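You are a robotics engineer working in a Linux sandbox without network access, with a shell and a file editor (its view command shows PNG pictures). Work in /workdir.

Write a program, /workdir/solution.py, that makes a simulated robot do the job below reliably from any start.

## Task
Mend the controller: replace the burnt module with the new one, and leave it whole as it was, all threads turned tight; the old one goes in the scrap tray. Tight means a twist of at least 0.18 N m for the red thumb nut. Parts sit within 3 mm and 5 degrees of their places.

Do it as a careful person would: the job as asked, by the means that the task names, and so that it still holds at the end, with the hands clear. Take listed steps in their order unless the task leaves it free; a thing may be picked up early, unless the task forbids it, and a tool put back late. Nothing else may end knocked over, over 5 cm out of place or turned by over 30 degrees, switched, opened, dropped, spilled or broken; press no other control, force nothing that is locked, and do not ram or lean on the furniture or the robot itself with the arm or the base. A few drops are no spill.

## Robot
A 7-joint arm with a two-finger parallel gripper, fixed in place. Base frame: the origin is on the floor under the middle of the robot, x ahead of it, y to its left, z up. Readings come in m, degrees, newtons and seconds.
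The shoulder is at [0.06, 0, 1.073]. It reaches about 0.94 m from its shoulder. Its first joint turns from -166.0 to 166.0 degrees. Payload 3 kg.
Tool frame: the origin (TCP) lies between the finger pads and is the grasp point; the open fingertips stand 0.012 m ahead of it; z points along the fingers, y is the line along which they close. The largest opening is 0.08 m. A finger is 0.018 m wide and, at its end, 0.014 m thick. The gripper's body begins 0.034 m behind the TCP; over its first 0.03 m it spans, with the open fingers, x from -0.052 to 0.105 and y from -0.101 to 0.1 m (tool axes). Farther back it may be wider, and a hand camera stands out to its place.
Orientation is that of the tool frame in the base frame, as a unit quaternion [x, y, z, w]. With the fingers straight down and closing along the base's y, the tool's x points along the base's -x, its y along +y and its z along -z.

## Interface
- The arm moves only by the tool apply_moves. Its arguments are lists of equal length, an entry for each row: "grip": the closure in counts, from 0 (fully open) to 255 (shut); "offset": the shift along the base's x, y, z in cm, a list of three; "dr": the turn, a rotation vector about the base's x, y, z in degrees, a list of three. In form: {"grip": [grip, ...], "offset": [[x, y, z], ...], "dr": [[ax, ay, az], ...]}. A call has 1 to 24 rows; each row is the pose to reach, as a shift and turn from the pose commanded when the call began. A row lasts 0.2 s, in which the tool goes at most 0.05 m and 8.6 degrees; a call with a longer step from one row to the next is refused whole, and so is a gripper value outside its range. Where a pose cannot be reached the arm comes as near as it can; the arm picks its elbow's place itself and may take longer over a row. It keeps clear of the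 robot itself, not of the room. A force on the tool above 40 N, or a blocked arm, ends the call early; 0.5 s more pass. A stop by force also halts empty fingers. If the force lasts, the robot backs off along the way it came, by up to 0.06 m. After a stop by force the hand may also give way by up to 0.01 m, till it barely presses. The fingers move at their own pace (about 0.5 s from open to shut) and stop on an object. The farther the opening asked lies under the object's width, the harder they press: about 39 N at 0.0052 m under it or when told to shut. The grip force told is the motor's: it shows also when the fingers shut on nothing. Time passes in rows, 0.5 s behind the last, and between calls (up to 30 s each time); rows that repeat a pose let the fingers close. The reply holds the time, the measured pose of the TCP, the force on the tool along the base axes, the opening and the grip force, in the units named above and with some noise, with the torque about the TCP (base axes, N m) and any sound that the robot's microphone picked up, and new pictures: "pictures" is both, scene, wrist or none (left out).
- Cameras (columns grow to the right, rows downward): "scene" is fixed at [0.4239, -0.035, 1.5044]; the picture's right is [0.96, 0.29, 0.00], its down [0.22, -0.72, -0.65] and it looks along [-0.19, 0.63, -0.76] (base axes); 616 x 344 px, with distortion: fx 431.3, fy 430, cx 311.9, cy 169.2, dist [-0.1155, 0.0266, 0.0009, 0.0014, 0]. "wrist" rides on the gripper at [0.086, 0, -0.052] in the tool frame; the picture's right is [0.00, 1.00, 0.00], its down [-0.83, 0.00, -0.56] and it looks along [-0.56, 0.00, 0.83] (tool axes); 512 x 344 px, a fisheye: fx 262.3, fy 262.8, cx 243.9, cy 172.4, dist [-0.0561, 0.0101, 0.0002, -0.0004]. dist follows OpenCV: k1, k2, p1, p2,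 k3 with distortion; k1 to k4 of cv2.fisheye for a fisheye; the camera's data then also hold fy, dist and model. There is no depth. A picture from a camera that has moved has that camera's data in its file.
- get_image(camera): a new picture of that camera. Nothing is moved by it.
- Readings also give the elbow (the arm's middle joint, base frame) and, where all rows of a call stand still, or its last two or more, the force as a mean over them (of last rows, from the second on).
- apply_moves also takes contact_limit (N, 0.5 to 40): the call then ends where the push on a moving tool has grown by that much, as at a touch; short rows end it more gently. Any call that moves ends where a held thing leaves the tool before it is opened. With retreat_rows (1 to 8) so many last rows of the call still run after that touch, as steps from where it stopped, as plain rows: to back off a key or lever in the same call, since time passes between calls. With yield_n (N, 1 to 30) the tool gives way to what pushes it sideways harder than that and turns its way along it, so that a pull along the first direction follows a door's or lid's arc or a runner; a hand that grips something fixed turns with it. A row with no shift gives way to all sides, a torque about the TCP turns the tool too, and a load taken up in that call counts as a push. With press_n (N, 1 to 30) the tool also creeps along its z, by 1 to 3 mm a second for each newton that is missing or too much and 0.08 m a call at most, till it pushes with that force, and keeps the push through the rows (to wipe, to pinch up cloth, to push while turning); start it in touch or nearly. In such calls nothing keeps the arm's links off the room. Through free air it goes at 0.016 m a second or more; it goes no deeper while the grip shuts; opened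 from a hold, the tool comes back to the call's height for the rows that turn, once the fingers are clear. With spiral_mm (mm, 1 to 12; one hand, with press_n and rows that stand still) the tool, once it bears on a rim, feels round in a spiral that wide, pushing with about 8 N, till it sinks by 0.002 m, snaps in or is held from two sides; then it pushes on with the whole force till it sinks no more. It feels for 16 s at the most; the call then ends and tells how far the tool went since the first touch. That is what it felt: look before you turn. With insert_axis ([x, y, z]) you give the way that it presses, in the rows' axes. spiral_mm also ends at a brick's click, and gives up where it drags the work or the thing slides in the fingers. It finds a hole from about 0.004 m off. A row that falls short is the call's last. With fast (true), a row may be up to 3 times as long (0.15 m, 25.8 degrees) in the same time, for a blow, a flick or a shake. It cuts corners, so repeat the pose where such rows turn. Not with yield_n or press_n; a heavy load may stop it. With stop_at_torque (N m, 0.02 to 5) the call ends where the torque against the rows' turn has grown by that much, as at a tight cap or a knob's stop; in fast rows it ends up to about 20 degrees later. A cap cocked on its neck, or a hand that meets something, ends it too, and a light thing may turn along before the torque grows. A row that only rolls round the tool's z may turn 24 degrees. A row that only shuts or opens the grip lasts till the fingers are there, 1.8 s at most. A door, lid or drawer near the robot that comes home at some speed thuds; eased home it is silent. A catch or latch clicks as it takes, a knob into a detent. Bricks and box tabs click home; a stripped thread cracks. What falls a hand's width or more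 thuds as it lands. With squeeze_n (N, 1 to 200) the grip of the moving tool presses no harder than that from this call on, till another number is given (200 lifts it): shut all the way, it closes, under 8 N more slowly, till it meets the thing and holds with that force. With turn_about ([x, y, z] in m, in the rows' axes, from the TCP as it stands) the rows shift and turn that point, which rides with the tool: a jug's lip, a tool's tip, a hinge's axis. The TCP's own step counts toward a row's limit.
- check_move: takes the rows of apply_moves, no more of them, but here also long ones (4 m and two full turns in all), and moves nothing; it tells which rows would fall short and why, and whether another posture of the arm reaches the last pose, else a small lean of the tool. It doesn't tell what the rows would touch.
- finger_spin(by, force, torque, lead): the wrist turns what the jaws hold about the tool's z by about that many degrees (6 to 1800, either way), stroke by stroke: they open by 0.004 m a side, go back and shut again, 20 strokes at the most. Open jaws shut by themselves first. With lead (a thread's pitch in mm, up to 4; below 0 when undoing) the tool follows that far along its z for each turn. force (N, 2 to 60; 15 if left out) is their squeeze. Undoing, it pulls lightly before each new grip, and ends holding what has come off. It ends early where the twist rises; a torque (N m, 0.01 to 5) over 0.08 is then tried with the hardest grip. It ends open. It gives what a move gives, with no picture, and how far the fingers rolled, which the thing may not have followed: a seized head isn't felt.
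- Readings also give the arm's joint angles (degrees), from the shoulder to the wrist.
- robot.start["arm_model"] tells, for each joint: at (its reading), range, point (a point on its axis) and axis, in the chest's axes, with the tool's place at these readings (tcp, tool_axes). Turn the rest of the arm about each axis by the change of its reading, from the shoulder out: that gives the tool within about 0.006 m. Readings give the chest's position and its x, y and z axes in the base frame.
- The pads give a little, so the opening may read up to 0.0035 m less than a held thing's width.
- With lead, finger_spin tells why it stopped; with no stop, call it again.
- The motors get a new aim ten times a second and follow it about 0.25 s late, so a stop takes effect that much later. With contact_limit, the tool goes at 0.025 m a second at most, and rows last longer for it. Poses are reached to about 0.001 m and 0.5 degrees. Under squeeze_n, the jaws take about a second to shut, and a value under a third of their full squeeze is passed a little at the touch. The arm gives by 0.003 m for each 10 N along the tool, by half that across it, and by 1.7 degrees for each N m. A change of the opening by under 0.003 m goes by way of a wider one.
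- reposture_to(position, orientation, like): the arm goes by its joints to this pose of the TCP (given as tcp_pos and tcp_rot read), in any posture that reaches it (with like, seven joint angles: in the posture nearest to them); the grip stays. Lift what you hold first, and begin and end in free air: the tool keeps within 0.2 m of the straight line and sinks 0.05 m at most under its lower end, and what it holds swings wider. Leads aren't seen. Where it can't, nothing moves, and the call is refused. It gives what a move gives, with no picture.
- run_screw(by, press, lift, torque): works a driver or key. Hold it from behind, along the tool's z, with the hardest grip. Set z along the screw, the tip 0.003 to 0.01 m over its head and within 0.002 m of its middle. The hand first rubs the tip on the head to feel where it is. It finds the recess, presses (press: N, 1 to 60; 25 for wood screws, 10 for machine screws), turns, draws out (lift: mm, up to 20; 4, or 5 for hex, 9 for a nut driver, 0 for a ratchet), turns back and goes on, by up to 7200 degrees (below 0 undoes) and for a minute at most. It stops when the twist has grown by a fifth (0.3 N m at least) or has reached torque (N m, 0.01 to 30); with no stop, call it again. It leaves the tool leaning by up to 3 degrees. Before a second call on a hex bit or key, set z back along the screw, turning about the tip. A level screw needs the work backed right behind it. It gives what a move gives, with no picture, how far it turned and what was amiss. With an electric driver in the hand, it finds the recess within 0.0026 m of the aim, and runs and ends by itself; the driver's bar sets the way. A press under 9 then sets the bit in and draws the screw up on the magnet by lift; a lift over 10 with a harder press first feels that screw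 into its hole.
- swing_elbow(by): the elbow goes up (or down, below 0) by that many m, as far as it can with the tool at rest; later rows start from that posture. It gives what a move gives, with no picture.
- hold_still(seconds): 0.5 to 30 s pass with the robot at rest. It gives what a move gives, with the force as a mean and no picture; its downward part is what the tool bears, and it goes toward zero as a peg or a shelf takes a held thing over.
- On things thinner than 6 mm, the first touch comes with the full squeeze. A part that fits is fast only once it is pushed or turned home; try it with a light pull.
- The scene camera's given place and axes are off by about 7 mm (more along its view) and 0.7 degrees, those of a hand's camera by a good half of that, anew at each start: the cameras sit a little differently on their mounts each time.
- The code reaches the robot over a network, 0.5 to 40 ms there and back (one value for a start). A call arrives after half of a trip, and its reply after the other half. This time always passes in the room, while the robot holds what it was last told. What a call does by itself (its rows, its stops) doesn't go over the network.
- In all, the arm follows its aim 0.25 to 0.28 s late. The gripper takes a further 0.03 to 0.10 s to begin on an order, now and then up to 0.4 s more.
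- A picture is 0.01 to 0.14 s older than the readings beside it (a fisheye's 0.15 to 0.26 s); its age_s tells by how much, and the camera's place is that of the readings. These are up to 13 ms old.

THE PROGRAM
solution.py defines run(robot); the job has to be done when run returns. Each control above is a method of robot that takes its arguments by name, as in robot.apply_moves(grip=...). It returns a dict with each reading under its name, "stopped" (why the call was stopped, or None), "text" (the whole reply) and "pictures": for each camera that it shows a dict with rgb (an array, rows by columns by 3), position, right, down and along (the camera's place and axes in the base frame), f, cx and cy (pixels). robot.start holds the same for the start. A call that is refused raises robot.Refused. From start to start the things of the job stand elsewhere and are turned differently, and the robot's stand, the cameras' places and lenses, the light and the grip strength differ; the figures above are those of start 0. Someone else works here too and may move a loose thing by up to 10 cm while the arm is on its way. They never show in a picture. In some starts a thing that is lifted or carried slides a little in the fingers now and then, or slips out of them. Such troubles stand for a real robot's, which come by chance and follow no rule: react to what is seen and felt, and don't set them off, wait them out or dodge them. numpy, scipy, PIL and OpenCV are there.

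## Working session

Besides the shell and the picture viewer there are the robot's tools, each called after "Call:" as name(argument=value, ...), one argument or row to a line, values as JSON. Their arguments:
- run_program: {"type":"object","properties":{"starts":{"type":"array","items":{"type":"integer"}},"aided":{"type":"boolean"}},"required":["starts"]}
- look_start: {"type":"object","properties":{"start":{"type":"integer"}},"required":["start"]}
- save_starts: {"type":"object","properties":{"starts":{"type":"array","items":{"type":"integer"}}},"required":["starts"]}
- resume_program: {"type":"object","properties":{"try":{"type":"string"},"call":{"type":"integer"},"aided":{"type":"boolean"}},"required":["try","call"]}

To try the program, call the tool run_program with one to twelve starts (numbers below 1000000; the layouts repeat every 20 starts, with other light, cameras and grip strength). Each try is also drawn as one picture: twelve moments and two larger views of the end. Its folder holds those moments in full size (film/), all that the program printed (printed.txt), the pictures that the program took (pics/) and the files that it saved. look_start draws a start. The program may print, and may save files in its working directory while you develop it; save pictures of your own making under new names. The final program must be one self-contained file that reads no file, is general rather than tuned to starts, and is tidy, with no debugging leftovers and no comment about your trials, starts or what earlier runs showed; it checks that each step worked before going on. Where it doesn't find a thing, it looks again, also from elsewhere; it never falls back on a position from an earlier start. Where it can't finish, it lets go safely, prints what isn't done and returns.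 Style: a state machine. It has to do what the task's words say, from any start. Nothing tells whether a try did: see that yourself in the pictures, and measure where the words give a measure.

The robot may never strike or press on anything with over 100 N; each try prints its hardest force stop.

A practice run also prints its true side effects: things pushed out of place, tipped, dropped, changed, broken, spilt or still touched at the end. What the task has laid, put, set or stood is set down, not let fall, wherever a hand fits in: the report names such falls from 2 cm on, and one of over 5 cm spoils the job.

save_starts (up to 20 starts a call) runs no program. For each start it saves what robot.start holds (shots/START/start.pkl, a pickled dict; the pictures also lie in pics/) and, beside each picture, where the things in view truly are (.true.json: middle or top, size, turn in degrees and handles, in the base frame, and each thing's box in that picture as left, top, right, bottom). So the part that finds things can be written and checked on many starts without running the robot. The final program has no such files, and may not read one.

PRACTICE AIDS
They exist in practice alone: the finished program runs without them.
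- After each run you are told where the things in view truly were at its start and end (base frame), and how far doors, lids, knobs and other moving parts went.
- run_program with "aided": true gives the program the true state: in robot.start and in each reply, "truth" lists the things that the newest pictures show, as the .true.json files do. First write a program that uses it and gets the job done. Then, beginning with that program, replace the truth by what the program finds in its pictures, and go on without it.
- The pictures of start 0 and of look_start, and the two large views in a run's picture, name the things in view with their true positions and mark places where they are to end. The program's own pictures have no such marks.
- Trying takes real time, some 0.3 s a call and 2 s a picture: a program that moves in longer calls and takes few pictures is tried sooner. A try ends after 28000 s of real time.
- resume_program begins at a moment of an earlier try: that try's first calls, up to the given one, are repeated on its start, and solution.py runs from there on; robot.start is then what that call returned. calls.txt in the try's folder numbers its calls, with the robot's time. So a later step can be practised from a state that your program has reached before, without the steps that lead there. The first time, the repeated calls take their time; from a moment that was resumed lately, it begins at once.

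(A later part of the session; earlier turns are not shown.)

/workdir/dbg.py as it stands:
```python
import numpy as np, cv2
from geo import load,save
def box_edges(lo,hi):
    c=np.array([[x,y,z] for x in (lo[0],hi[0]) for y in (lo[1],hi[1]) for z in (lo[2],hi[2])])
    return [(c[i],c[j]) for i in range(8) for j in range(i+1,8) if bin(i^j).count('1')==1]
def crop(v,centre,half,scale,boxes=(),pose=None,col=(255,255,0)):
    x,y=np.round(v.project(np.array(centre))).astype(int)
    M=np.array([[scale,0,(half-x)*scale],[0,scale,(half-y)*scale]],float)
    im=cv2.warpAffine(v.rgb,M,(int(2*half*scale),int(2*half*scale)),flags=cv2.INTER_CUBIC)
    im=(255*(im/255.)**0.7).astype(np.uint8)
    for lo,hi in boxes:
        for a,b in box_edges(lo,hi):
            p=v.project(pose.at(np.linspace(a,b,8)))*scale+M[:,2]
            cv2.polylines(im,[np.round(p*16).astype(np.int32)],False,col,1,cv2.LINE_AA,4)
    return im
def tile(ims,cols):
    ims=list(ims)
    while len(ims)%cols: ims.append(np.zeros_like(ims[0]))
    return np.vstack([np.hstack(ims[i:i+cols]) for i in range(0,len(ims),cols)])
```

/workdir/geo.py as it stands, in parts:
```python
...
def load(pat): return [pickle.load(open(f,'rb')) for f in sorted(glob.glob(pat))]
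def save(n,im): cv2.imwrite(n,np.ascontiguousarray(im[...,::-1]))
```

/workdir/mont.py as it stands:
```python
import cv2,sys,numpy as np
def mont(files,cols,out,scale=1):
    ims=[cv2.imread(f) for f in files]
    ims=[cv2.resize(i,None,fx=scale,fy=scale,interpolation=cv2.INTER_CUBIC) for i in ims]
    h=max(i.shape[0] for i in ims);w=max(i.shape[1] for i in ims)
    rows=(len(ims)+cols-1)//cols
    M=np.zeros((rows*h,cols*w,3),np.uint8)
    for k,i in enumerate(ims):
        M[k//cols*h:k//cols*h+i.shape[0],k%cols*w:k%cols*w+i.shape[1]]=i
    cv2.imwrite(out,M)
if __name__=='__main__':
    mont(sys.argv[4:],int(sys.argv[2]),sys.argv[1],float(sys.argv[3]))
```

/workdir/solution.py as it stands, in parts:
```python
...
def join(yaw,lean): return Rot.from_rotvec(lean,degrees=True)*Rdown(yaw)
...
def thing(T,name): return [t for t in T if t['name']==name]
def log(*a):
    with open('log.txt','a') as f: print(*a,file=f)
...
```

View /workdir/v/m.png

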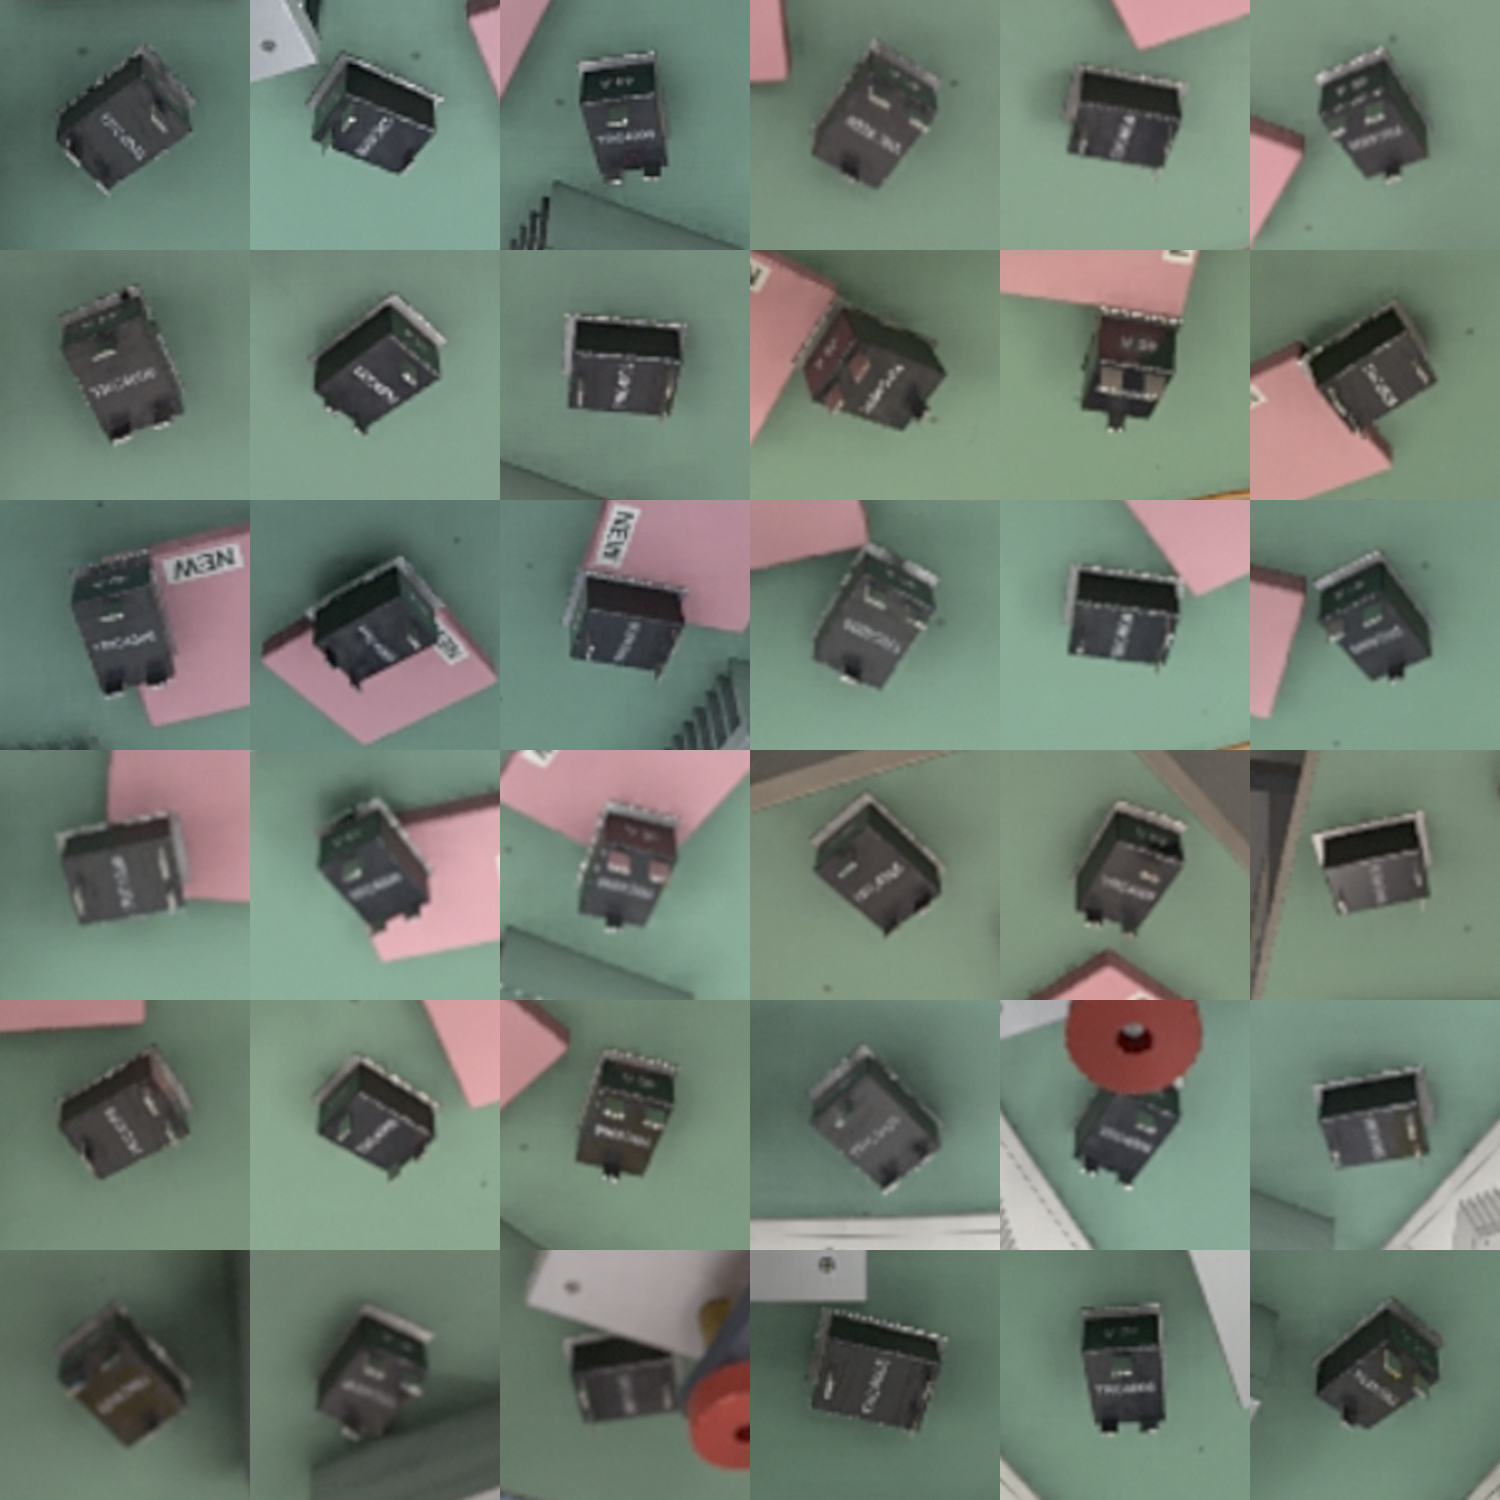

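View /workdir/v/m2.png

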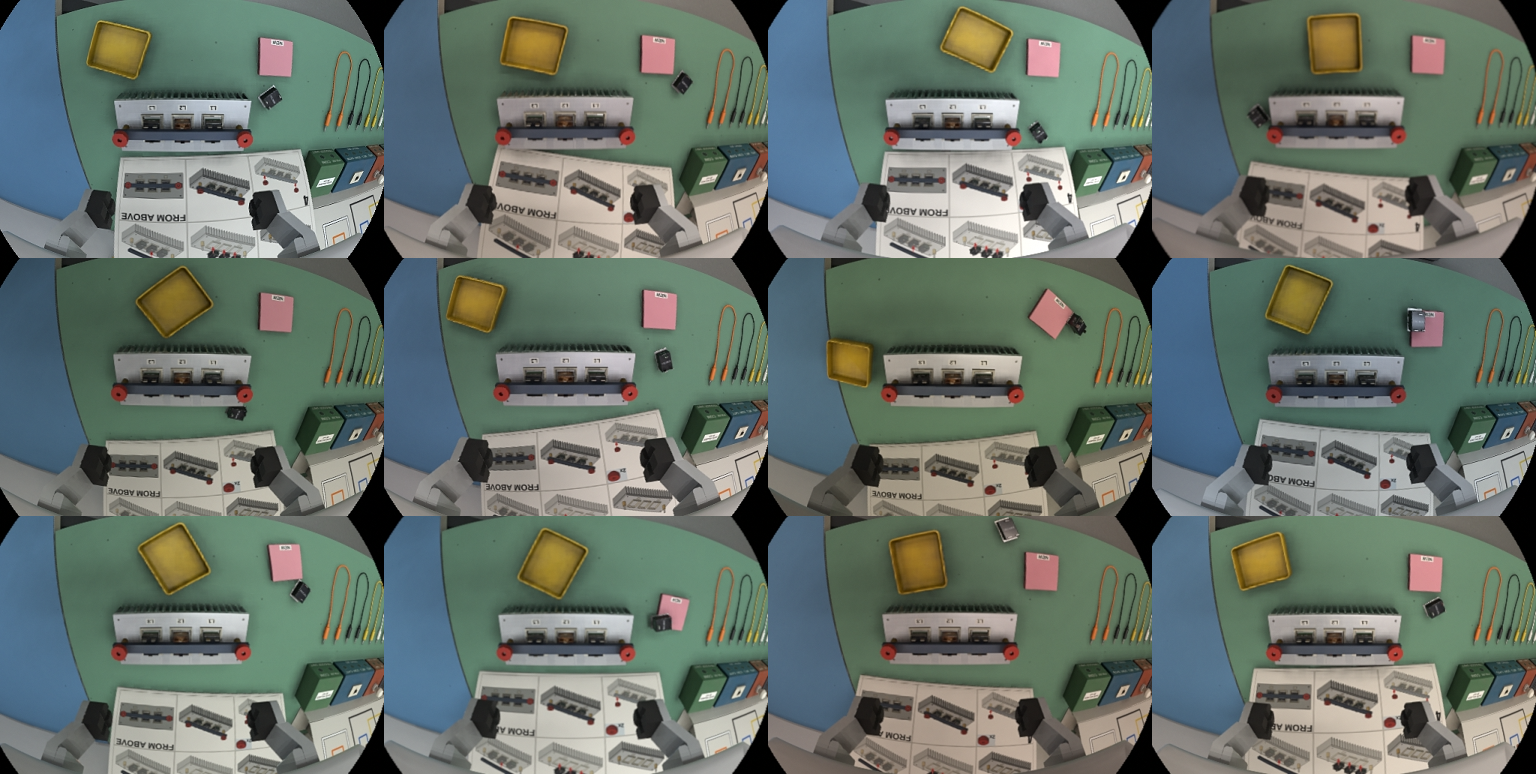

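```bash
cd /workdir && ls runs/006_start5/*.png | xargs -n1 basename | tr '\n' ' '; python - <<'E'
import pickle,numpy as np
for s in range(20):
    S=pickle.load(open(f'shots/{s}/start.pkl','rb'))
    if s==0: print([k for k in S]); print(S['arm_model'])
    print(s,S['chest position'],S['tcp_pos'],S['tcp_rot'],np.round(S['pictures']['scene']['position'],2))
E
python mont.py v/m.png 3 1 runs/006_start5/x1[1-9]*.png runs/006_start5/x2*.png
```

```text
film.png x00_bar_above.png x01_bar_at.png x02_bar_held.png x03_bar_up.png x04_bar_over.png x05_bar_down.png x06_bar_left.png x07_old_above.png x08_old_at.png x09_old_held.png x10_old_up.png x11_old_carry.png x12_old_over.png x13_old_down.png x14_old_left.png x15_empty.png x16_new_above.png x17_new_at.png x18_new_held.png x19_new_up.png x20_new_carry.png x21_new_over.png x22_new_down.png x23_new_left.png ['stopped', 'text', 'time', 'tcp_pos', 'tcp_rot', 'ft_force', 'torque', 'finger_gap', 'grasp_force', 'joint angles', 'elbow', 'chest position', 'chest axes', 'pictures', 'arm_model']
{'at': [50.32, -20.77, 47.34, 138.75, 18.12, 56.98, 85.63], 'range': [[-164.0, 164.0], [-99.0, 99.0], [-164.0, 164.0], [6.0, 174.0], [-164.0, 164.0], [-33.0, 179.0], [-209.0, 119.0]], 'point': [[0.06, 0.0, 0.0], [0.06, 0.0, 0.0], [-0.0116, -0.0863, 0.2955], [-0.0249, -0.0073, 0.3153], [-0.0227, 0.3584, 0.1719], [-0.0227, 0.3584, 0.1719], [-0.016, 0.4462, 0.065]], 'axis': [[0.0, 0.0, 1.0], [-0.7697, 0.6384, 0.0], [-0.2264, -0.273, 0.935], [-0.9606, -0.0966, -0.2608], [0.0638, 0.8363, -0.5446], [-0.9971, 0.076, 0.0], [0.0, 0.0004, -1.0]], 'slides': [False, False, False, False, False, False, False], 'tcp': [-0.016, 0.4462, -0.035], 'tool_axes': [[-1.0, -0.0001, 0.0], [-0.0001, 1.0, 0.0004], [0.0, 0.0004, -1.0]]}
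0 [0.0001, 0.0, 1.073] [-0.0161, 0.4462, 1.0379] [0.0, 1.0, 0.0, 0.0] [ 0.42 -0.04  1.5 ]
1 [-0.0, -0.0001, 1.0731] [-0.064, 0.3737, 1.0005] [0.0, 1.0, 0.0, 0.0] [ 0.3  -0.16  1.33]
2 [0.0001, 0.0, 1.073] [0.4701, 0.2073, 1.0219] [0.0, 1.0, 0.0, 0.0] [-0.24  0.66  1.33]
3 [-0.0, 0.0, 1.073] [0.1386, 0.3494, 1.0221] [0.0, 1.0, 0.0, 0.0] [ 0.69 -0.17  1.34]
4 [0.0001, 0.0, 1.073] [0.111, 0.5066, 0.9943] [0.0, 1.0, 0.001, 0.0] [ 0.87 -0.19  1.69]
5 [-0.0001, -0.0001, 1.0729] [0.1018, 0.3952, 0.9941] [0.0, 1.0, 0.0, 0.0] [0.33 0.01 1.51]
6 [-0.0002, 0.0001, 1.0731] [0.3631, 0.4167, 1.0033] [0.0, 1.0, 0.0, 0.0] [-0.4   0.73  1.75]
7 [-0.0001, -0.0001, 1.073] [-0.0365, 0.409, 1.0687] [0.0, 1.0, 0.0, 0.0] [-0.23  0.74  1.46]
8 [0.0001, 0.0002, 1.073] [0.258, 0.4281, 1.02] [0.0, 1.0, 0.0, 0.0] [-0.3   0.36  1.37]
9 [-0.0, -0.0001, 1.0728] [0.145, 0.4551, 1.0466] [0.0, 1.0, 0.0, 0.0] [0.13 0.93 1.45]
10 [-0.0001, -0.0001, 1.0729] [-0.0408, 0.4083, 1.0693] [0.0, 1.0, 0.0, 0.0] [-0.16  0.76  1.56]
11 [-0.0001, -0.0001, 1.073] [0.0709, 0.5218, 1.0931] [0.0, 1.0, 0.0, 0.0] [ 0.71 -0.04  1.33]
12 [0.0001, 0.0, 1.0729] [0.4308, -0.1411, 1.0618] [0.0, 1.0, 0.0, 0.0] [-0.08  0.42  1.41]
13 [0.0002, 0.0001, 1.0729] [0.3866, 0.1382, 1.0872] [0.0, 1.0, 0.0, 0.0] [ 0.03 -0.52  1.82]
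14 [-0.0002, -0.0001, 1.0732] [0.5101, 0.0826, 1.0139] [0.0, 1.0, 0.0, 0.0] [-0.15  0.4   1.53]
15 [-0.0001, -0.0001, 1.0731] [0.4347, 0.254, 1.0244] [0.0, 1.0, 0.0, 0.0] [-0.14  0.69  1.57]
16 [0.0001, -0.0001, 1.0732] [0.3526, 0.3332, 1.0503] [0.0, 1.0, 0.0, 0.0] [-0.    0.9   1.41]
17 [0.0, 0.0001, 1.073] [0.0804, 0.392, 1.0509] [0.0, 1.0, 0.0, 0.0] [0.63 0.04 1.43]
18 [0.0001, -0.0, 1.0729] [0.4767, 0.077, 1.0492] [0.0, 1.0, 0.0, 0.0] [-0.06  0.61  1.53]
19 [-0.0001, 0.0, 1.073] [0.4412, 0.2357, 1.064] [0.0, 1.0, 0.0, 0.0] [-0.28  0.72  1.47]
```

View /workdir/v/m.png

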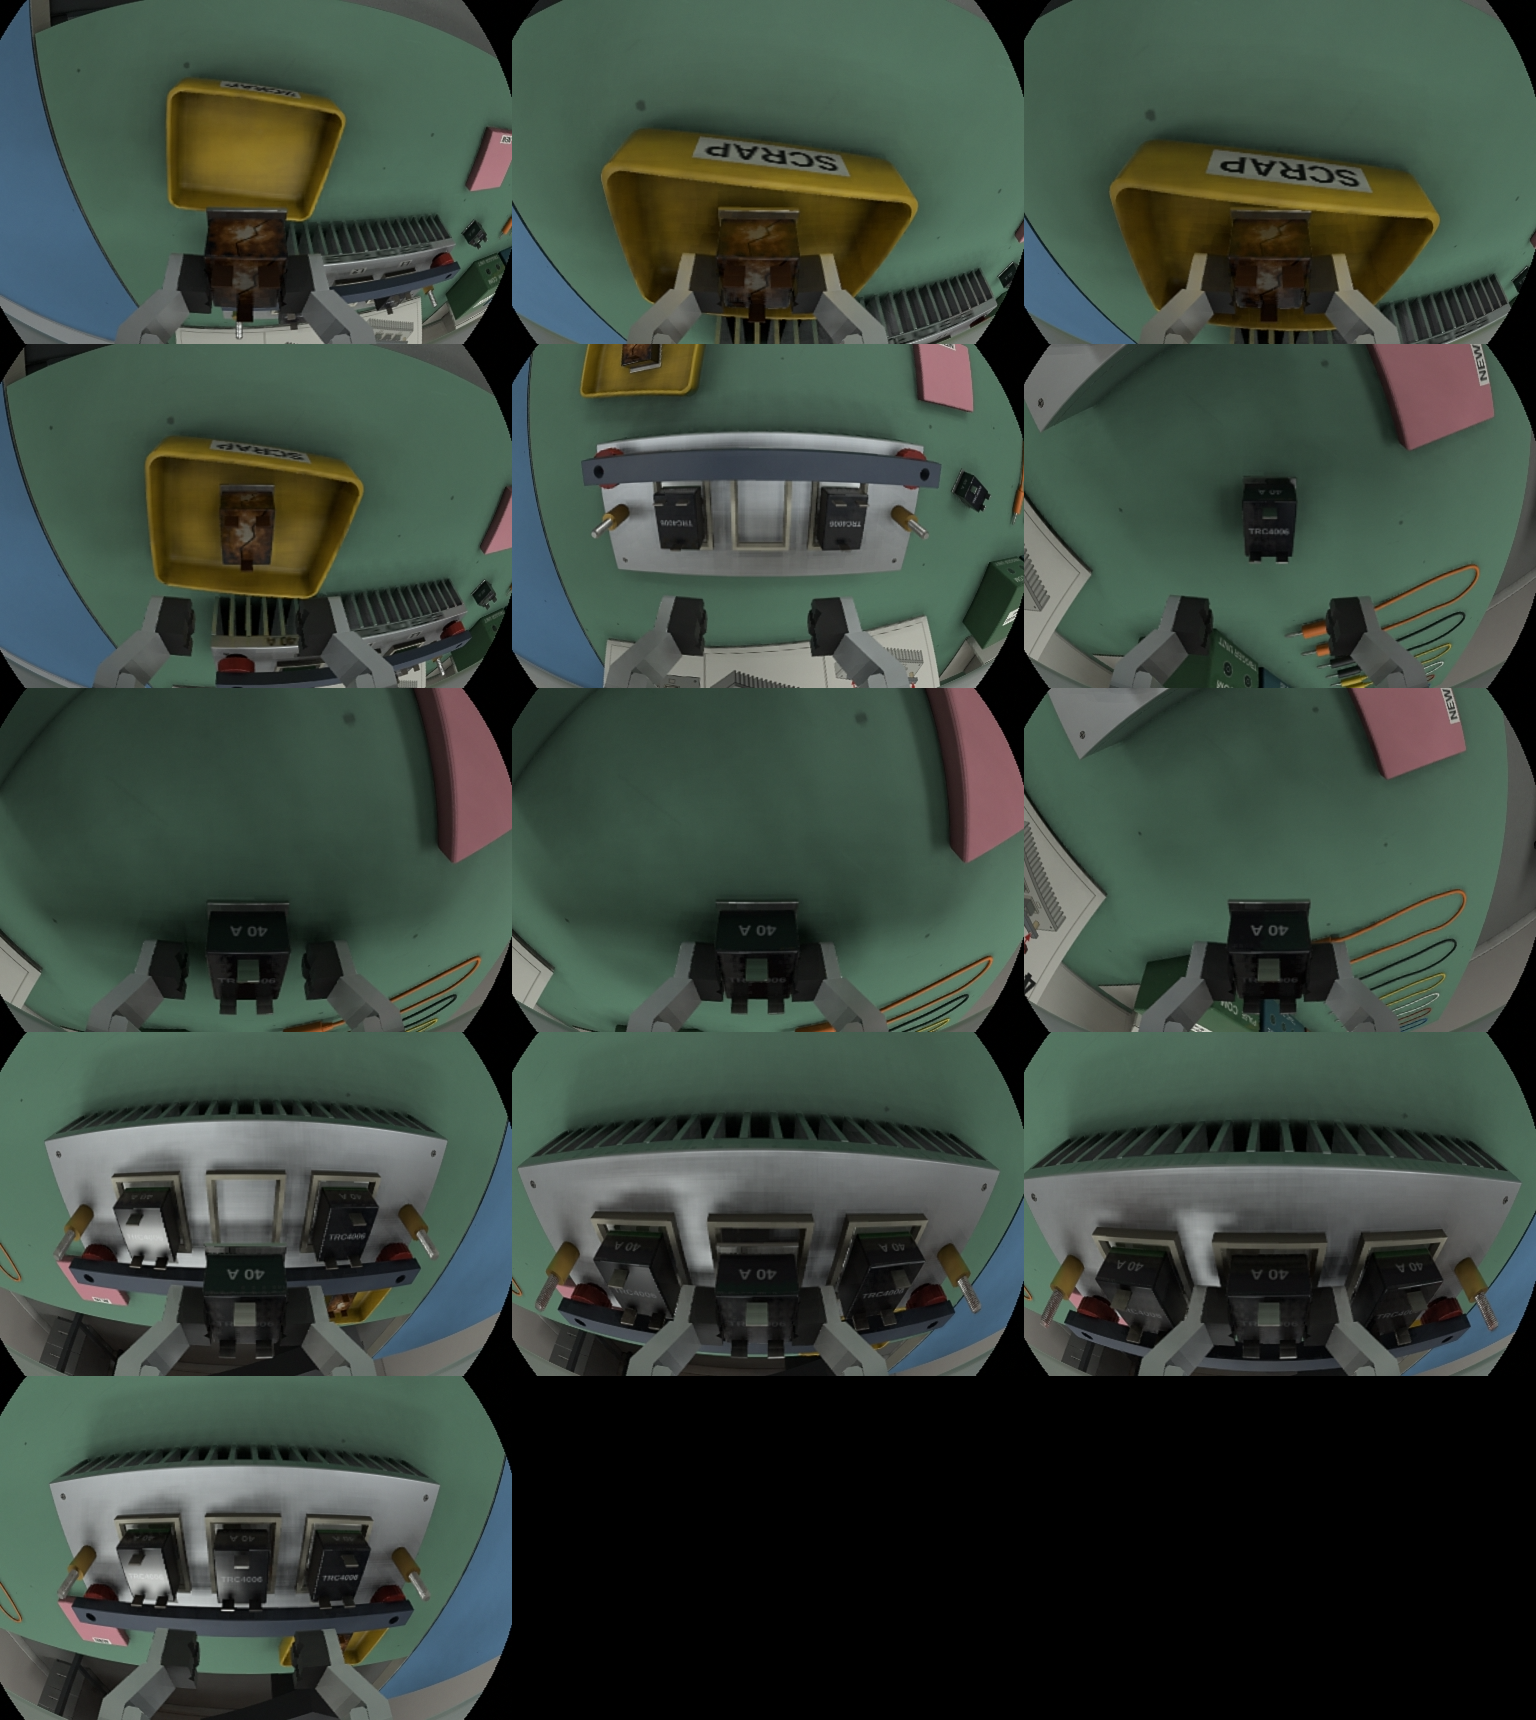

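```bash
mkdir -p /workdir/src && cd /workdir && cat > src/a_geometry.py <<'E'
"""Mend the heater controller: swap its burnt power module for the new one.

Lengths are in metres and angles in degrees. The controller's frame lies in the middle of its top
face, with x along the clamp bar and y toward the back. A part's frame lies in its middle.
"""
import itertools
import re
from functools import cached_property

import cv2
import numpy as np
from scipy import ndimage
from scipy.spatial.transform import Rotation

X, Y, Z = np.eye(3)


class Setback(Exception):
    """A step did not work out and has to be tried afresh."""


# ---------------------------------------------------------------------------------------- geometry

def unit(v):
    return v / (np.linalg.norm(v, axis=-1, keepdims=True) + 1e-12)


def wrap(angle):
    return (angle + 180) % 360 - 180


def angle_between(a, b):
    return np.degrees(np.arccos(np.clip(unit(a) @ unit(b), -1, 1)))


def turn(axis, angle):
    return Rotation.from_rotvec(np.radians(angle) * unit(axis)).as_matrix()


def swing(a, b):
    """The shortest turn that takes direction a to direction b."""
    return turn(np.cross(a, b), angle_between(a, b))


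def lattice(*axes):
    return np.array(list(itertools.product(*axes)), float)


class Pose:
    """A place and an orientation."""

    def __init__(self, p=(0, 0, 0), R=np.eye(3)):
        self.p, self.R = np.array(p, float), np.array(R, float)

    @property
    def yaw(self):
        return np.degrees(np.arctan2(self.R[1, 0], self.R[0, 0]))

    def at(self, points):
        return np.asarray(points, float) @ self.R.T + self.p

    def local(self, points):
        return (np.asarray(points, float) - self.p) @ self.R

    def __mul__(self, other):
        return Pose(self.at(other.p), self.R @ other.R)

    def inverse(self):
        return Pose(-self.p @ self.R, self.R.T)

    def shifted(self, shift):
        return Pose(self.p + shift, self.R)

    def nudged(self, step, axes):
        """Shifted by step[:3] and turned about its origin by step[3:] (radians), along the given axes."""
        return Pose(self.p + axes @ step[:3], Rotation.from_rotvec(axes @ step[3:6]).as_matrix() @ self.R)


class Box:
    """A box between two corners, given in some frame."""

    def __init__(self, frame, low, high):
        self.pose = frame * Pose(np.add(low, high) / 2)
        self.half = np.abs(np.subtract(high, low)) / 2

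    def distance(self, points):
        beyond = np.abs(self.pose.local(points)) - self.half
        return np.linalg.norm(np.maximum(beyond, 0), axis=-1) + np.minimum(beyond.max(-1), 0)

    def hides(self, eye, points):
        origin = self.pose.local(eye)
        way = self.pose.local(points) - origin
        heading = unit(way) + 1e-9
        a, b = (-self.half - origin) / heading, (self.half - origin) / heading
        enter, leave = np.minimum(a, b).max(-1), np.maximum(a, b).min(-1)
        return (enter < leave) & (leave > 0) & (enter < np.linalg.norm(way, axis=-1) - 0.004)


def hidden(boxes, eye, points):
    return np.any([np.zeros(len(points), bool)] + [box.hides(eye, points) for box in boxes], axis=0)


class Shape:
    """An upright convex prism, and the mix of colour channels in which it stands out."""

    def __init__(self, outline, height, spacing, **colour):
        self.colour = colour
        n = len(outline)
        low, high = (np.column_stack([outline, np.full(n, z)]) for z in (-height / 2, height / 2))
        self.half = high.max(0)
        self.normals = np.vstack([unit(np.cross(np.roll(low, -1, 0) - low, Z)), Z, -Z])
        self.offsets = np.r_[np.sum(self.normals[:n] * low, 1), height / 2, height / 2]
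        samples = []
        for i in range(n):
            j = (i + 1) % n
            for a, b, face in ((high[i], high[j], n), (low[i], low[j], n + 1), (low[j], high[j], j)):
                count = round(np.linalg.norm(b - a) / spacing)
                samples += [(a + (b - a) * (k + 0.5) / count, unit(b - a), (i, face)) for k in range(count)]
        self.points, self.tangents, self.faces = (np.array(column) for column in zip(*samples))

    @classmethod
    def cuboid(cls, x, y, z, spacing, **colour):
        return cls(np.array([[1, 1], [-1, 1], [-1, -1], [1, -1]]) * [x / 2, y / 2], z, spacing, **colour)

    @classmethod
    def cylinder(cls, radius, z, spacing, **colour):
        angles = np.linspace(0, 2 * np.pi, 32, endpoint=False)
        return cls(radius * np.column_stack([np.cos(angles), np.sin(angles)]), z, spacing, **colour)

    def outline(self, eye):
        """Points on the edges that bound the shape as seen from `eye`, and those edges' directions."""
        facing = self.normals @ eye > self.offsets
        on = facing[self.faces[:, 0]] != facing[self.faces[:, 1]]
        return self.points[on], self.tangents[on]

    def box(self, pose, margin=0.0):
        return Box(pose, -self.half - margin, self.half + margin)


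BLOCK = Shape.cuboid(0.230, 0.100, 0.0002, 0.004, light=0.5, green=-1.5)
NUT = Shape.cylinder(0.0128, 0.015, 0.002, warm=1.0, green=-1.0)
BAR = Shape.cuboid(0.224, 0.016, 0.010, 0.002, light=-0.5, tint=-1.0, warm=-1.5)
MODULE = Shape.cuboid(0.026, 0.035, 0.017, 0.002, light=-0.5, tint=-1.0)
TRAY = Shape.cuboid(0.100, 0.085, 0.025, 0.005, warm=1.0, green=0.5)
PAD = Shape.cuboid(0.070, 0.070, 0.012, 0.005, green=-2.0)

BLOCK_HEIGHT = 0.045
STUD_X, STUD_TOP = 0.098, 0.040
SOCKET_X = (-0.05, 0.0, 0.05)
BAR_Z, NUT_Z, MODULE_Z = 0.025, 0.0375, 0.0115
E
cat > src/b_vision.py <<'E'


# ------------------------------------------------------------------------------------------ vision

class View:
    """One picture with its camera, and the parts of the hand that stand in its way."""

    def __init__(self, picture, mount=Pose(), screens=()):
        self.rgb = picture["rgb"].astype(np.float32)
        self.focal = np.array([picture["f"], picture.get("fy", picture["f"])])
        self.centre = np.array([picture["cx"], picture["cy"]])
        self.dist = np.array(picture.get("dist", np.zeros(5)), float)
        self.fisheye = picture.get("model") == "fisheye"
        axes = np.array([picture["right"], picture["down"], picture["along"]]).T
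        self.nominal = Pose(picture["position"], Rotation.from_matrix(axes).as_matrix())
        self.camera = self.nominal * mount
        self.screens = list(screens)
        self.images = {}

    @cached_property
    def channels(self):
        red, green, blue = np.moveaxis(np.log(cv2.GaussianBlur(self.rgb, (0, 0), 0.6) + 8), 2, 0)
        greenness = green - (red + blue) / 2
        return {"light": (red + green + blue) / 3, "green": greenness, "tint": np.abs(greenness), "warm": (red - blue) / 2}

    def image(self, shape):
        """A picture in which the shape is brighter than what surrounds it."""
        if shape not in self.images:
            self.images[shape] = sum(weight * self.channels[name] for name, weight in shape.colour.items())
        return self.images[shape]

    def bend(self, t):
        s, k = t * t, self.dist
        return 1 + s * (k[0] + s * (k[1] + (s * (k[2] + s * k[3]) if self.fisheye else 0)))

    def project(self, points):
        q = self.camera.local(points)
        r = np.hypot(q[..., 0], q[..., 1]) + 1e-12
        angle = np.minimum(np.arctan2(r, q[..., 2]), 1.5)
        t = angle if self.fisheye else np.tan(angle)
        return q[..., :2] * (t * self.bend(t) / r)[..., None] * self.focal + self.centre

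    def ray(self, pixels):
        m = (np.asarray(pixels, float) - self.centre) / self.focal
        t = bent = np.linalg.norm(m, axis=-1) + 1e-12
        for _ in range(8):
            t = bent / self.bend(t)
        angle = t if self.fisheye else np.arctan(t)
        return np.concatenate([m * (np.sin(angle) / bent)[..., None], np.cos(angle)[..., None]], -1) @ self.camera.R.T

    def shows(self, points, screens=()):
        pixels = self.project(points)
        within = np.all((pixels > 5) & (pixels < np.array(self.rgb.shape[1::-1]) - 6), axis=-1)
        within &= np.linalg.norm((pixels - self.centre) / self.focal, axis=-1) < 0.95
        return within & ~hidden(self.screens + list(screens), self.camera.p, points)

    def outline(self, shape, pose, screens):
        """The shape's outline as far as it is in view: points, their pixels and the inward directions."""
        points, tangents = shape.outline(pose.local(self.camera.p))
        points, tangents = pose.at(points), tangents @ pose.R.T
        seen = self.shows(points, screens)
        points, tangents = points[seen], tangents[seen]
        pixels = self.project(points)
        along = unit(self.project(points + 1e-4 * tangents) - pixels)
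        inward = along[:, ::-1] * [-1, 1]
        deeper = self.project(points + 1e-3 * (pose.p - points)) - pixels
        return points, pixels, inward * np.sign(np.sum(inward * deeper, 1))[:, None]

    def edges(self, shape, pose, screens, reach):
        """The outline's points that have an edge within `reach` pixels, each with the normal of the
        plane through that edge and the camera; and how many points are in view."""
        points, pixels, inward = self.outline(shape, pose, screens)
        if not len(points):
            return points, points, 0
        along = inward[:, ::-1] * [-1, 1]
        steps = np.arange(-reach - 3, reach + 3.1, 0.5)
        comb = pixels[:, None, None] + inward[:, None, None] * steps[:, None, None] + along[:, None, None] * [[-1], [0], [1]]
        rows, lines = np.arange(len(points)), comb.reshape(len(points), -1, 2)
        rise = slope(sample(self.image(shape), lines).reshape(comb.shape[:3]).mean(2))
        best = np.argmax(rise[:, 6:-6] * (1 - 0.3 * (steps[6:-6] / reach) ** 2), 1) + 6
        colours = sample(self.rgb, lines).reshape(comb.shape[:3] + (3,)).mean(2)
        change = unit(colours[rows, best + 4] - colours[rows, best - 4])
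        sharp = slope(np.sum(colours * change[:, None], 2))
        peak = np.argmax(np.where(np.abs(np.arange(len(steps)) - best[:, None]) <= 3, sharp, -np.inf), 1)
        a, b, c = (sharp[rows, peak + k] for k in (-1, 0, 1))
        found = (rise[rows, best] > 0.025) & (b >= a) & (b >= c) & (b > 1.5)
        shift = steps[peak] + 0.25 * (a - c) / np.minimum(a - 2 * b + c, -1e-9)
        hits = (pixels + inward * shift[:, None])[found]
        planes = unit(np.cross(self.ray(hits), self.ray(hits + along[found])))
        return points[found], planes, len(points)


def sample(image, pixels):
    grid = np.asarray(pixels, np.float32)
    values = cv2.remap(image, grid.reshape(-1, grid.shape[-2], 2), None, cv2.INTER_LINEAR, borderMode=cv2.BORDER_REPLICATE)
    return values.reshape(grid.shape[:-1] + image.shape[2:])


def slope(profiles):
    return 2 * ndimage.gaussian_filter1d(profiles, 1.2, axis=1, order=1, mode="nearest")


def slack(across, up, tilt, yaw):
    """How freely a fit may shift and turn a thing."""
    return np.r_[across, across, up, np.radians([tilt, tilt, yaw])]


def lever(points, origin, planes, axes):
    return np.hstack([planes @ axes, np.cross(points - origin, planes) @ axes])


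def edge_equations(view, pieces, pose, screens, reach, axes):
    """Misses in pixels, their change with the pose and with the camera, and the count of points in view."""
    found = [view.edges(shape, pose * offset, screens, reach) for shape, offset in pieces]
    points, planes = (np.vstack([f[k] for f in found]) for k in (0, 1))
    sight = points - view.camera.p
    planes = planes * (view.focal[0] / np.linalg.norm(sight, axis=1))[:, None]
    return (np.sum(planes * sight, 1), lever(points, pose.p, planes, axes),
            -lever(points, view.camera.p, planes, view.camera.R), sum(f[2] for f in found))


def robust_step(misses, changes, freedom, gone, scale):
    """The step that best undoes the misses, wild ones aside, while the way gone stays within `freedom`."""
    step, stiffness = np.zeros(len(freedom)), 1 / freedom ** 2
    for softness in (4, 2, 1, 1, 1):
        weights = 1 / (1 + ((misses + changes @ step) / (scale * softness)) ** 2) ** 2
        weighted = changes.T * weights
        step = -np.linalg.solve(weighted @ changes + np.diag(stiffness), weighted @ misses + stiffness * gone)
    return step


def fit(pieces, pose, views, screens, freedom, axes=np.eye(3), reaches=(6, 4, 3, 2)):
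    """Pulls a model's outline onto the edges in the pictures. Gives the pose and the share that matches."""
    gone = np.zeros(6)
    for reach in reaches:
        misses, changes, _, counts = zip(*(edge_equations(view, pieces, pose, screens, reach, axes) for view in views))
        misses, changes = np.concatenate(misses), np.vstack(changes)
        step = robust_step(misses, changes, freedom, gone, 0.4 + 0.2 * reach)
        pose, gone = pose.nudged(step, axes), gone + step
    return pose, np.sum(np.abs(misses + changes @ step) < 1.0) / max(sum(counts), 20)


def best_matches(pieces, poses, shifts, views, screens, count):
    """Tries each pose at each shift, and gives those whose outline has the most contrast."""
    ranked = []
    for pose in poses:
        total, weight = np.zeros(len(shifts)), 20
        for view, (shape, offset) in itertools.product(views, pieces):
            points, pixels, inward = view.outline(shape, pose * offset, screens)
            if len(points):
                keep = slice(None, None, 1 + len(points) // 50)
                middle = (pose * offset).p
                moved = pixels[keep] + (view.project(middle + shifts) - view.project(middle))[:, None]
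                image = view.image(shape)
                contrast = sample(image, moved + 3 * inward[keep]) - sample(image, moved - 3 * inward[keep])
                total += np.clip(contrast, -0.3, 0.3).sum(1)
                weight += moved.shape[1]
        ranked.append((total.max() / weight, pose.shifted(shifts[total.argmax()])))
    return [pose for _, pose in sorted(ranked, key=lambda entry: -entry[0])[:count]]


def calibrate(pieces, pose, views, screens):
    """Finds a level thing and the wrist camera's error on its mount together, from several views."""
    gone, mount = np.zeros(12), Pose()
    freedom = np.r_[slack(0.05, 0.05, 1e-3, 20), slack(0.003, 0.003, 0.3, 0.3)]
    shifts = lattice(np.arange(-0.021, 0.022, 0.003), np.arange(-0.021, 0.022, 0.003), [0])
    for view in views:
        view.camera = view.nominal
    apparent = [fit(pieces, best_matches(pieces, [pose], shifts, [view], screens, 1)[0], [view], screens,
                    slack(0.01, 0.01, 1, 3))[0] for view in views]
    for reach in (0, 0, 4, 3, 2, 2):
        misses, changes, count = [], [], 0
        for view, seen in zip(views, apparent):
            if reach:
                miss, by_pose, by_camera, in_view = edge_equations(view, pieces, pose, screens, reach, np.eye(3))
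            else:
                miss, by_pose, by_camera, in_view = edge_equations(view, pieces, seen, screens, 2, np.eye(3))
                miss = miss + by_pose @ np.r_[pose.p - seen.p, Rotation.from_matrix(pose.R @ seen.R.T).as_rotvec()]
            misses.append(miss)
            changes.append(np.hstack([by_pose, by_camera]))
            count += in_view
        misses, changes = np.concatenate(misses), np.vstack(changes)
        step = robust_step(misses, changes, freedom, gone, 0.4 + 0.2 * reach if reach else 6)
        pose, mount, gone = pose.nudged(step[:6], np.eye(3)), mount.nudged(step[6:], mount.R), gone + step
        for k, view in enumerate(views):
            moved = view.nominal * mount * view.camera.inverse()
            view.camera, apparent[k] = view.nominal * mount, moved * apparent[k]
    return pose, mount, np.sum(np.abs(misses + changes @ step) < 1.0) / max(count, 20)


WHOLE_CONTROLLER = [(BLOCK, Pose())] + [(NUT, Pose([x, 0, NUT_Z])) for x in (-STUD_X, STUD_X)]


def controller_screens(block):
    """What stands on the closed controller and may hide its rim."""
    return [Box(block, [-0.113, -0.010, 0.019], [0.113, 0.010, 0.030]), Box(block, [-0.066, -0.02, 0.002], [0.066, 0.02, 0.028])]


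def spot_controller(view, shoulder):
    """The controller's rough pose from one picture, by its two red nuts and its rim; or None."""
    red = (view.image(NUT) > 0.55) & (view.channels["green"] < -0.18)
    _, _, stats, middles = cv2.connectedComponentsWithStats(ndimage.binary_closing(red).astype(np.uint8))
    spots = [(view.ray(middle), stat[cv2.CC_STAT_AREA]) for middle, stat in zip(middles[1:], stats[1:])]
    spots = [(ray, area) for ray, area in spots if area > 12 and ray[2] < -0.2]
    best, best_share = None, 0.45
    for (a, area_a), (b, area_b) in itertools.combinations(spots, 2):
        a, b = a / -a[2], b / -b[2]
        drop = 2 * STUD_X / np.linalg.norm(a - b)
        expected = np.pi * (0.013 * view.focal[0] / (drop * np.linalg.norm(a + b) / 2)) ** 2
        if not 0.25 < min(area_a, area_b) / expected <= max(area_a, area_b) / expected < 2.5:
            continue
        middle = view.camera.p + drop * (a + b) / 2 - NUT_Z * Z
        along = unit(b - a) * np.sign(np.cross(b - a, middle - shoulder)[2])
        pose = Pose(middle, np.column_stack([along, np.cross(Z, along), Z]))
        pose, share = fit(WHOLE_CONTROLLER, pose, [view], controller_screens(pose), slack(0.01, 0.01, 1e-3, 3))
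        if share > best_share:
            best, best_share = pose, share
    return best
E
cat > build.py <<'E'
import sys,glob
s=''.join(open(f).read() for f in sorted(glob.glob('src/[a-y]_*.py')))
open('lib.py','w').write(s)
if len(sys.argv)>1:
    if sys.argv[1]!='final': s+=''.join(open(f).read() for f in sys.argv[1:])
    open('solution.py','w').write(s)
E
python build.py; cat > t1.py <<'E'
from lib import *
from geo import load
import pickle,json,time
np.set_printoptions(precision=2,suppress=True,linewidth=220)
for s in range(20):
    S=pickle.load(open(f'shots/{s}/start.pkl','rb')); T=json.load(open(f'shots/{s}/pics/000_scene.true.json'))
    T=T if isinstance(T,list) else [x for x in T.values() if isinstance(x,list)][0]
    b=[t for t in T if t['name']=='clamp bar']
    out=[]
    for cam in('scene','wrist'):
        t=time.time(); p=spot_controller(View(S['pictures'][cam]),np.array([.06,0,1.073]))
        out+=[None if p is None else np.r_[(p.p-np.r_[b[0]['centre'][:2],.785])*1e3,p.yaw-b[0]['yaw']],round(time.time()-t,2)]
    print(s,*out)
X0=pickle.load(open('cal005.pkl','rb')); C={}
for s in X0:
    Ps=load(f'runs/005_start{s}/x0[0-4]*.pkl'); Vs=[View(P) for P in Ps]; t=time.time()
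    p=spot_controller(Vs[0],np.array([.06,0,1.073]))
    q,m,sh=calibrate(WHOLE_CONTROLLER,p,Vs,controller_screens(p)); C[s]=(q.p,q.R,m.p,m.R)
    print(s,(p.p-q.p)*1e3,'vs old',(q.p-X0[s][6:9])*1e3,'%.2f'%(q.yaw-X0[s][9]),'z %.1f'%(q.p[2]*1e3-785),(m.p-X0[s][:3])*1e3,'%.2f %.1fs'%(sh,time.time()-t))
pickle.dump(C,open('cal.pkl','wb'))
E
python t1.py
```

```text
0 [-1.1  20.54  0.72  0.26] 0.08 [ 3.62 -2.14  1.8  -0.31] 0.02
1 [-1.34  7.67 -8.42 -0.07] 0.02 None 0.0
2 [-1.64 -1.52  5.99  0.18] 0.06 None 0.01
3 [ 12.63  -7.77 -15.28   0.17] 0.02 [-2.16  1.78  3.59 -0.81] 0.02
4 [ -6.84 -22.75 -13.3    0.17] 0.02 [-2.55 -0.26 -0.03 -0.34] 0.02
5 [-7.75 -2.32 -8.17  0.62] 0.02 [-7.31  0.45  2.44 -1.3 ] 0.02
6 [-5.77  9.03 13.47 -0.24] 0.02 [ 0.56 -2.93 -2.48 -0.01] 0.02
7 [23.95  1.63  0.24  0.31] 0.05 [ 0.64 -4.44 -2.96 -0.53] 0.02
8 [ 8.54  3.57 15.57 -0.32] 0.03 [ 0.77 -0.41 -4.15 -0.09] 0.02
9 [13.56 -9.67  2.8  -0.05] 0.05 [  5.73  -0.04 -10.64   0.39] 0.02
10 [  1.98   6.35 -13.1   -0.32] 0.02 None 0.01
11 [-9.28 -0.31  4.74 -0.09] 0.02 [ 1.59 -6.42 -4.65 -0.58] 0.02
12 [-2.86 -5.05 -5.28 -0.01] 0.05 [ 3.24  0.05 -3.72  0.06] 0.02
13 [-12.02  -3.64 -14.7    0.01] 0.02 [-3.08 -3.03  4.1  -0.08] 0.02
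14 [14.46 -4.69 -5.27 -0.41] 0.05 None 0.01
15 [-3.17  9.1  16.48  0.29] 0.04 None 0.01
16 [-18.66   0.07  -0.43  -0.47] 0.04 [-5.12  2.08 -2.4   0.47] 0.02
17 [-8.76 -7.19 -7.97  0.99] 0.02 [-1.   -4.91  1.34 -0.74] 0.03
18 [-2.56  6.89 -1.85 -0.05] 0.06 [-2.98 -6.36 -0.86  0.23] 0.02
19 [-14.23  -1.76  11.88   0.16] 0.04 None 0.01
0 [3.35 2.62 0.99] vs old [ 0.04  0.04 -0.13] -0.03 z -0.9 [ 0.18 -0.24 -0.1 ] 0.86 0.2s
1 [ 2.52 -3.59 -1.42] vs old [-0.   -0.04 -0.06] 0.02 z -0.5 [0.13 0.09 0.8 ] 0.85 0.3s
2 [-3.14 -7.3   5.82] vs old [ 0.1  -0.03  0.11] 0.06 z -1.1 [ 0.21  0.   -0.01] 0.94 0.3s
3 [-3.72  0.26  3.04] vs old [ 0.07  0.11 -0.2 ] 0.01 z 0.2 [ 0.09 -0.09 -0.42] 0.87 0.2s
4 [-1.55  1.03 -3.04] vs old [-0.19  0.01 -0.67] 0.14 z 1.9 [-0.39 -0.8   0.99] 0.82 0.2s
6 [ 2.54 -2.92 -1.9 ] vs old [ 0.07  0.06 -0.09] 0.11 z -0.2 [-0.29  0.14 -0.19] 0.86 0.2s
7 [ 1.77 -0.28 -2.33] vs old [ 0.05  0.01 -0.08] 0.03 z -0.7 [0.21 0.14 0.19] 0.85 0.2s
8 [ 1.08  0.99 -3.96] vs old [-0.04  0.05 -0.21] -0.03 z -1.3 [-0.   -0.24  0.2 ] 0.84 0.2s
9 [ 6.06  0.53 -7.06] vs old [ 0.04  0.01 -0.25] -0.06 z -0.7 [ 0.04 -0.18  0.24] 0.85 0.3s
12 [ 1.69  4.6  -5.41] vs old [-0.04  0.   -0.14] -0.08 z -0.0 [0.08 0.07 0.88] 0.83 0.2s
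16 [-4.03 -0.56 -5.49] vs old [-0.14  0.11 -0.51] 0.02 z 2.0 [-0.13 -0.25  0.56] 0.81 0.2s
17 [ 0.38 -3.04  1.71] vs old [ 0.05  0.04 -0.13] -0.03 z -0.1 [ 0.11  0.08 -0.01] 0.86 0.2s
```

```bash
cd /workdir && cat > t2.py <<'E'
from lib import *
from geo import load,save
from dbg import *
import pickle,time
np.set_printoptions(precision=2,suppress=True,linewidth=220)
C=pickle.load(open('cal.pkl','rb'))
def tool(P): return Pose(P['tcp_pos'],Rotation.from_quat(P['tcp_rot']).as_matrix())
def fingers(T,gap):
    out=[]
    for s in(-1,1):
        h=gap/2
        out+=[Box(T,[-.010,s*h,-.012],[.010,s*(h+.016),.013]),Box(T,[-.012,s*(h+.004),-.024],[.012,s*(h+.028),-.008]),Box(T,[-.014,s*(h+.010),-.036],[.014,s*(h+.034),-.020])]
    return out+[Box(T,[-.032,-.101,-.1],[.032,.101,-.034])]
ims=[]
for s in (0,1,2,3):
    P=load(f'runs/005_start{s}/x0[05]*.pkl')[s%2]; v=View(P,Pose(*C[s][2:])); im=P['rgb'].copy()
    g=np.stack(np.meshgrid(np.arange(512),np.arange(344)),-1).reshape(-1,2)
    pts=v.camera.p+v.ray(g)*0.3
    m=~v.shows(pts,fingers(tool(P),P['gap'])).reshape(344,512)
    e=m^ndimage.binary_erosion(m); im[e]=(255,255,0); ims.append(im)
save('v/m.png',tile(ims,2))
# module dims
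for dims in [(.026,.035,.017),(.026,.036,.017),(.026,.034,.017),(.025,.035,.017),(.027,.035,.017),(.026,.035,.016),(.026,.035,.018),(.026,.035,.019)]:
  M=Shape.cuboid(*dims,0.002, light=-0.5, tint=-1.0); E=[]
  for s in C:
    if s==3: continue
    Ps=load(f'runs/005_start{s}/x0[5-7]*.pkl'); Vs=[View(P,Pose(*C[s][2:]),fingers(tool(P),P['gap'])) for P in Ps]
    t=[t for t in Ps[0]['truth'] if t['name']=='new module'][0]
    p0=Pose(np.array(t['centre'])-[0,0,.0025],turn(Z,t['yaw']))
    blk=Pose(*C[s][:2])
    p,sh=fit([(M,Pose())],p0,Vs,[Box(blk,[-.115,-.05,-.045],[.115,.05,0]),Box(blk,[-.112,-.013,0.02],[.112,.013,.045])],slack(.003,.003,5,5))
    E.append(np.r_[p0.local(p.p)*1e3-[0,0,(blk.p[2]-.785)*1e3],np.degrees(Rotation.from_matrix(p0.R.T@p.R).as_rotvec()),sh])
  E=np.array(E); print(dims,E.mean(0),E.std(0))
E
python t2.py
```

```text
(0.026, 0.035, 0.017) [0.24 0.05 0.21 0.3  0.9  0.25 0.9 ] [0.5  0.42 0.25 0.7  1.6  0.58 0.05]
(0.026, 0.036, 0.017) [ 0.25  0.06  0.15 -0.16  1.18  0.48  0.87] [0.54 0.48 0.34 1.31 2.21 0.68 0.05]
(0.026, 0.034, 0.017) [0.22 0.06 0.25 0.68 1.03 0.01 0.84] [0.53 0.43 0.35 1.25 2.   0.61 0.05]
(0.025, 0.035, 0.017) [ 0.3   0.05  0.38  0.42 -0.11  0.07  0.92] [0.54 0.39 0.26 0.75 0.62 0.5  0.04]
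(0.027, 0.035, 0.017) [0.2  0.09 0.02 0.13 1.92 0.81 0.74] [0.56 0.47 0.38 1.03 4.95 1.13 0.03]
(0.026, 0.035, 0.016) [0.29 0.03 0.4  0.38 0.96 0.11 0.9 ] [0.52 0.41 0.28 0.85 0.67 0.51 0.04]
(0.026, 0.035, 0.018) [0.2  0.08 0.05 0.24 1.25 0.27 0.84] [0.51 0.45 0.29 1.04 2.41 0.8  0.05]
(0.026, 0.035, 0.019) [ 0.18  0.06 -0.2   0.3   1.73  0.19  0.78] [0.54 0.49 0.38 1.48 3.31 0.92 0.05]
```

View /workdir/v/m.png

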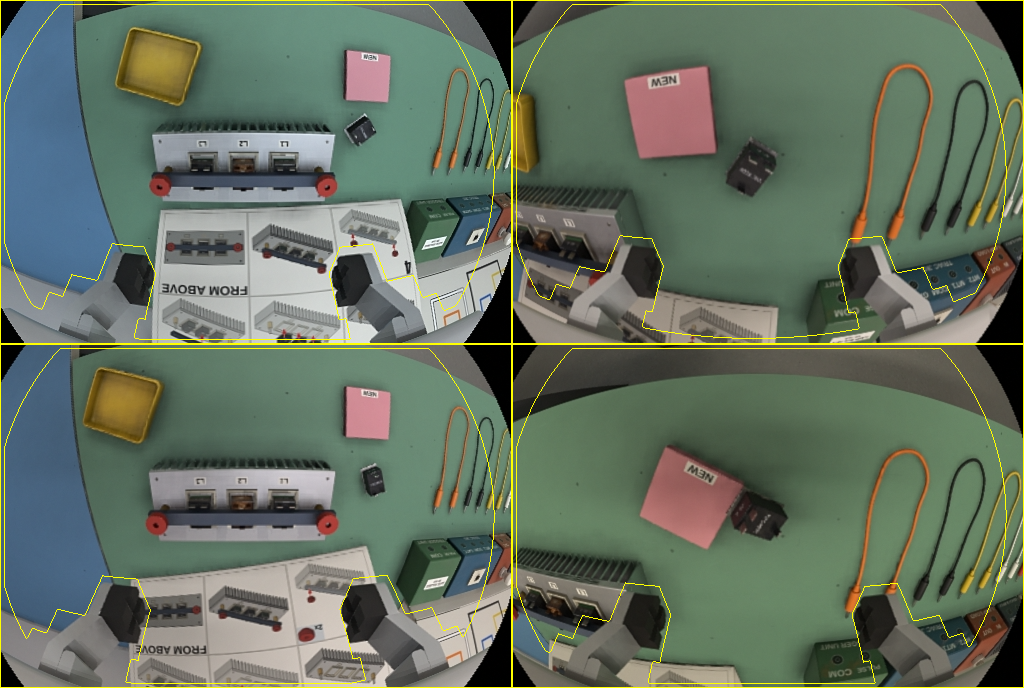

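```bash
cd /workdir && cat > t3.py <<'E'
from lib import *
from geo import load,save
from dbg import *
import pickle
ims=[]
for s in (1,3,5,6,7,8,9,13,15,16,17,19):
    S=pickle.load(open(f'shots/{s}/start.pkl','rb')); v=View(S['pictures']['scene']); v.rgb=S['pictures']['scene']['rgb']
    T=Pose(S['tcp_pos'],Rotation.from_quat(S['tcp_rot']).as_matrix())
    ims.append(crop(v,T.at([0,0,-.05]),125,1.5,[([-.032,-.101,-.1],[.032,.101,-.034]),([-.052,-.04,-.1],[.105,.04,-.034])],T))
save('v/m.png',tile(ims,4))
E
python t3.py
```

```text
(no output)
```

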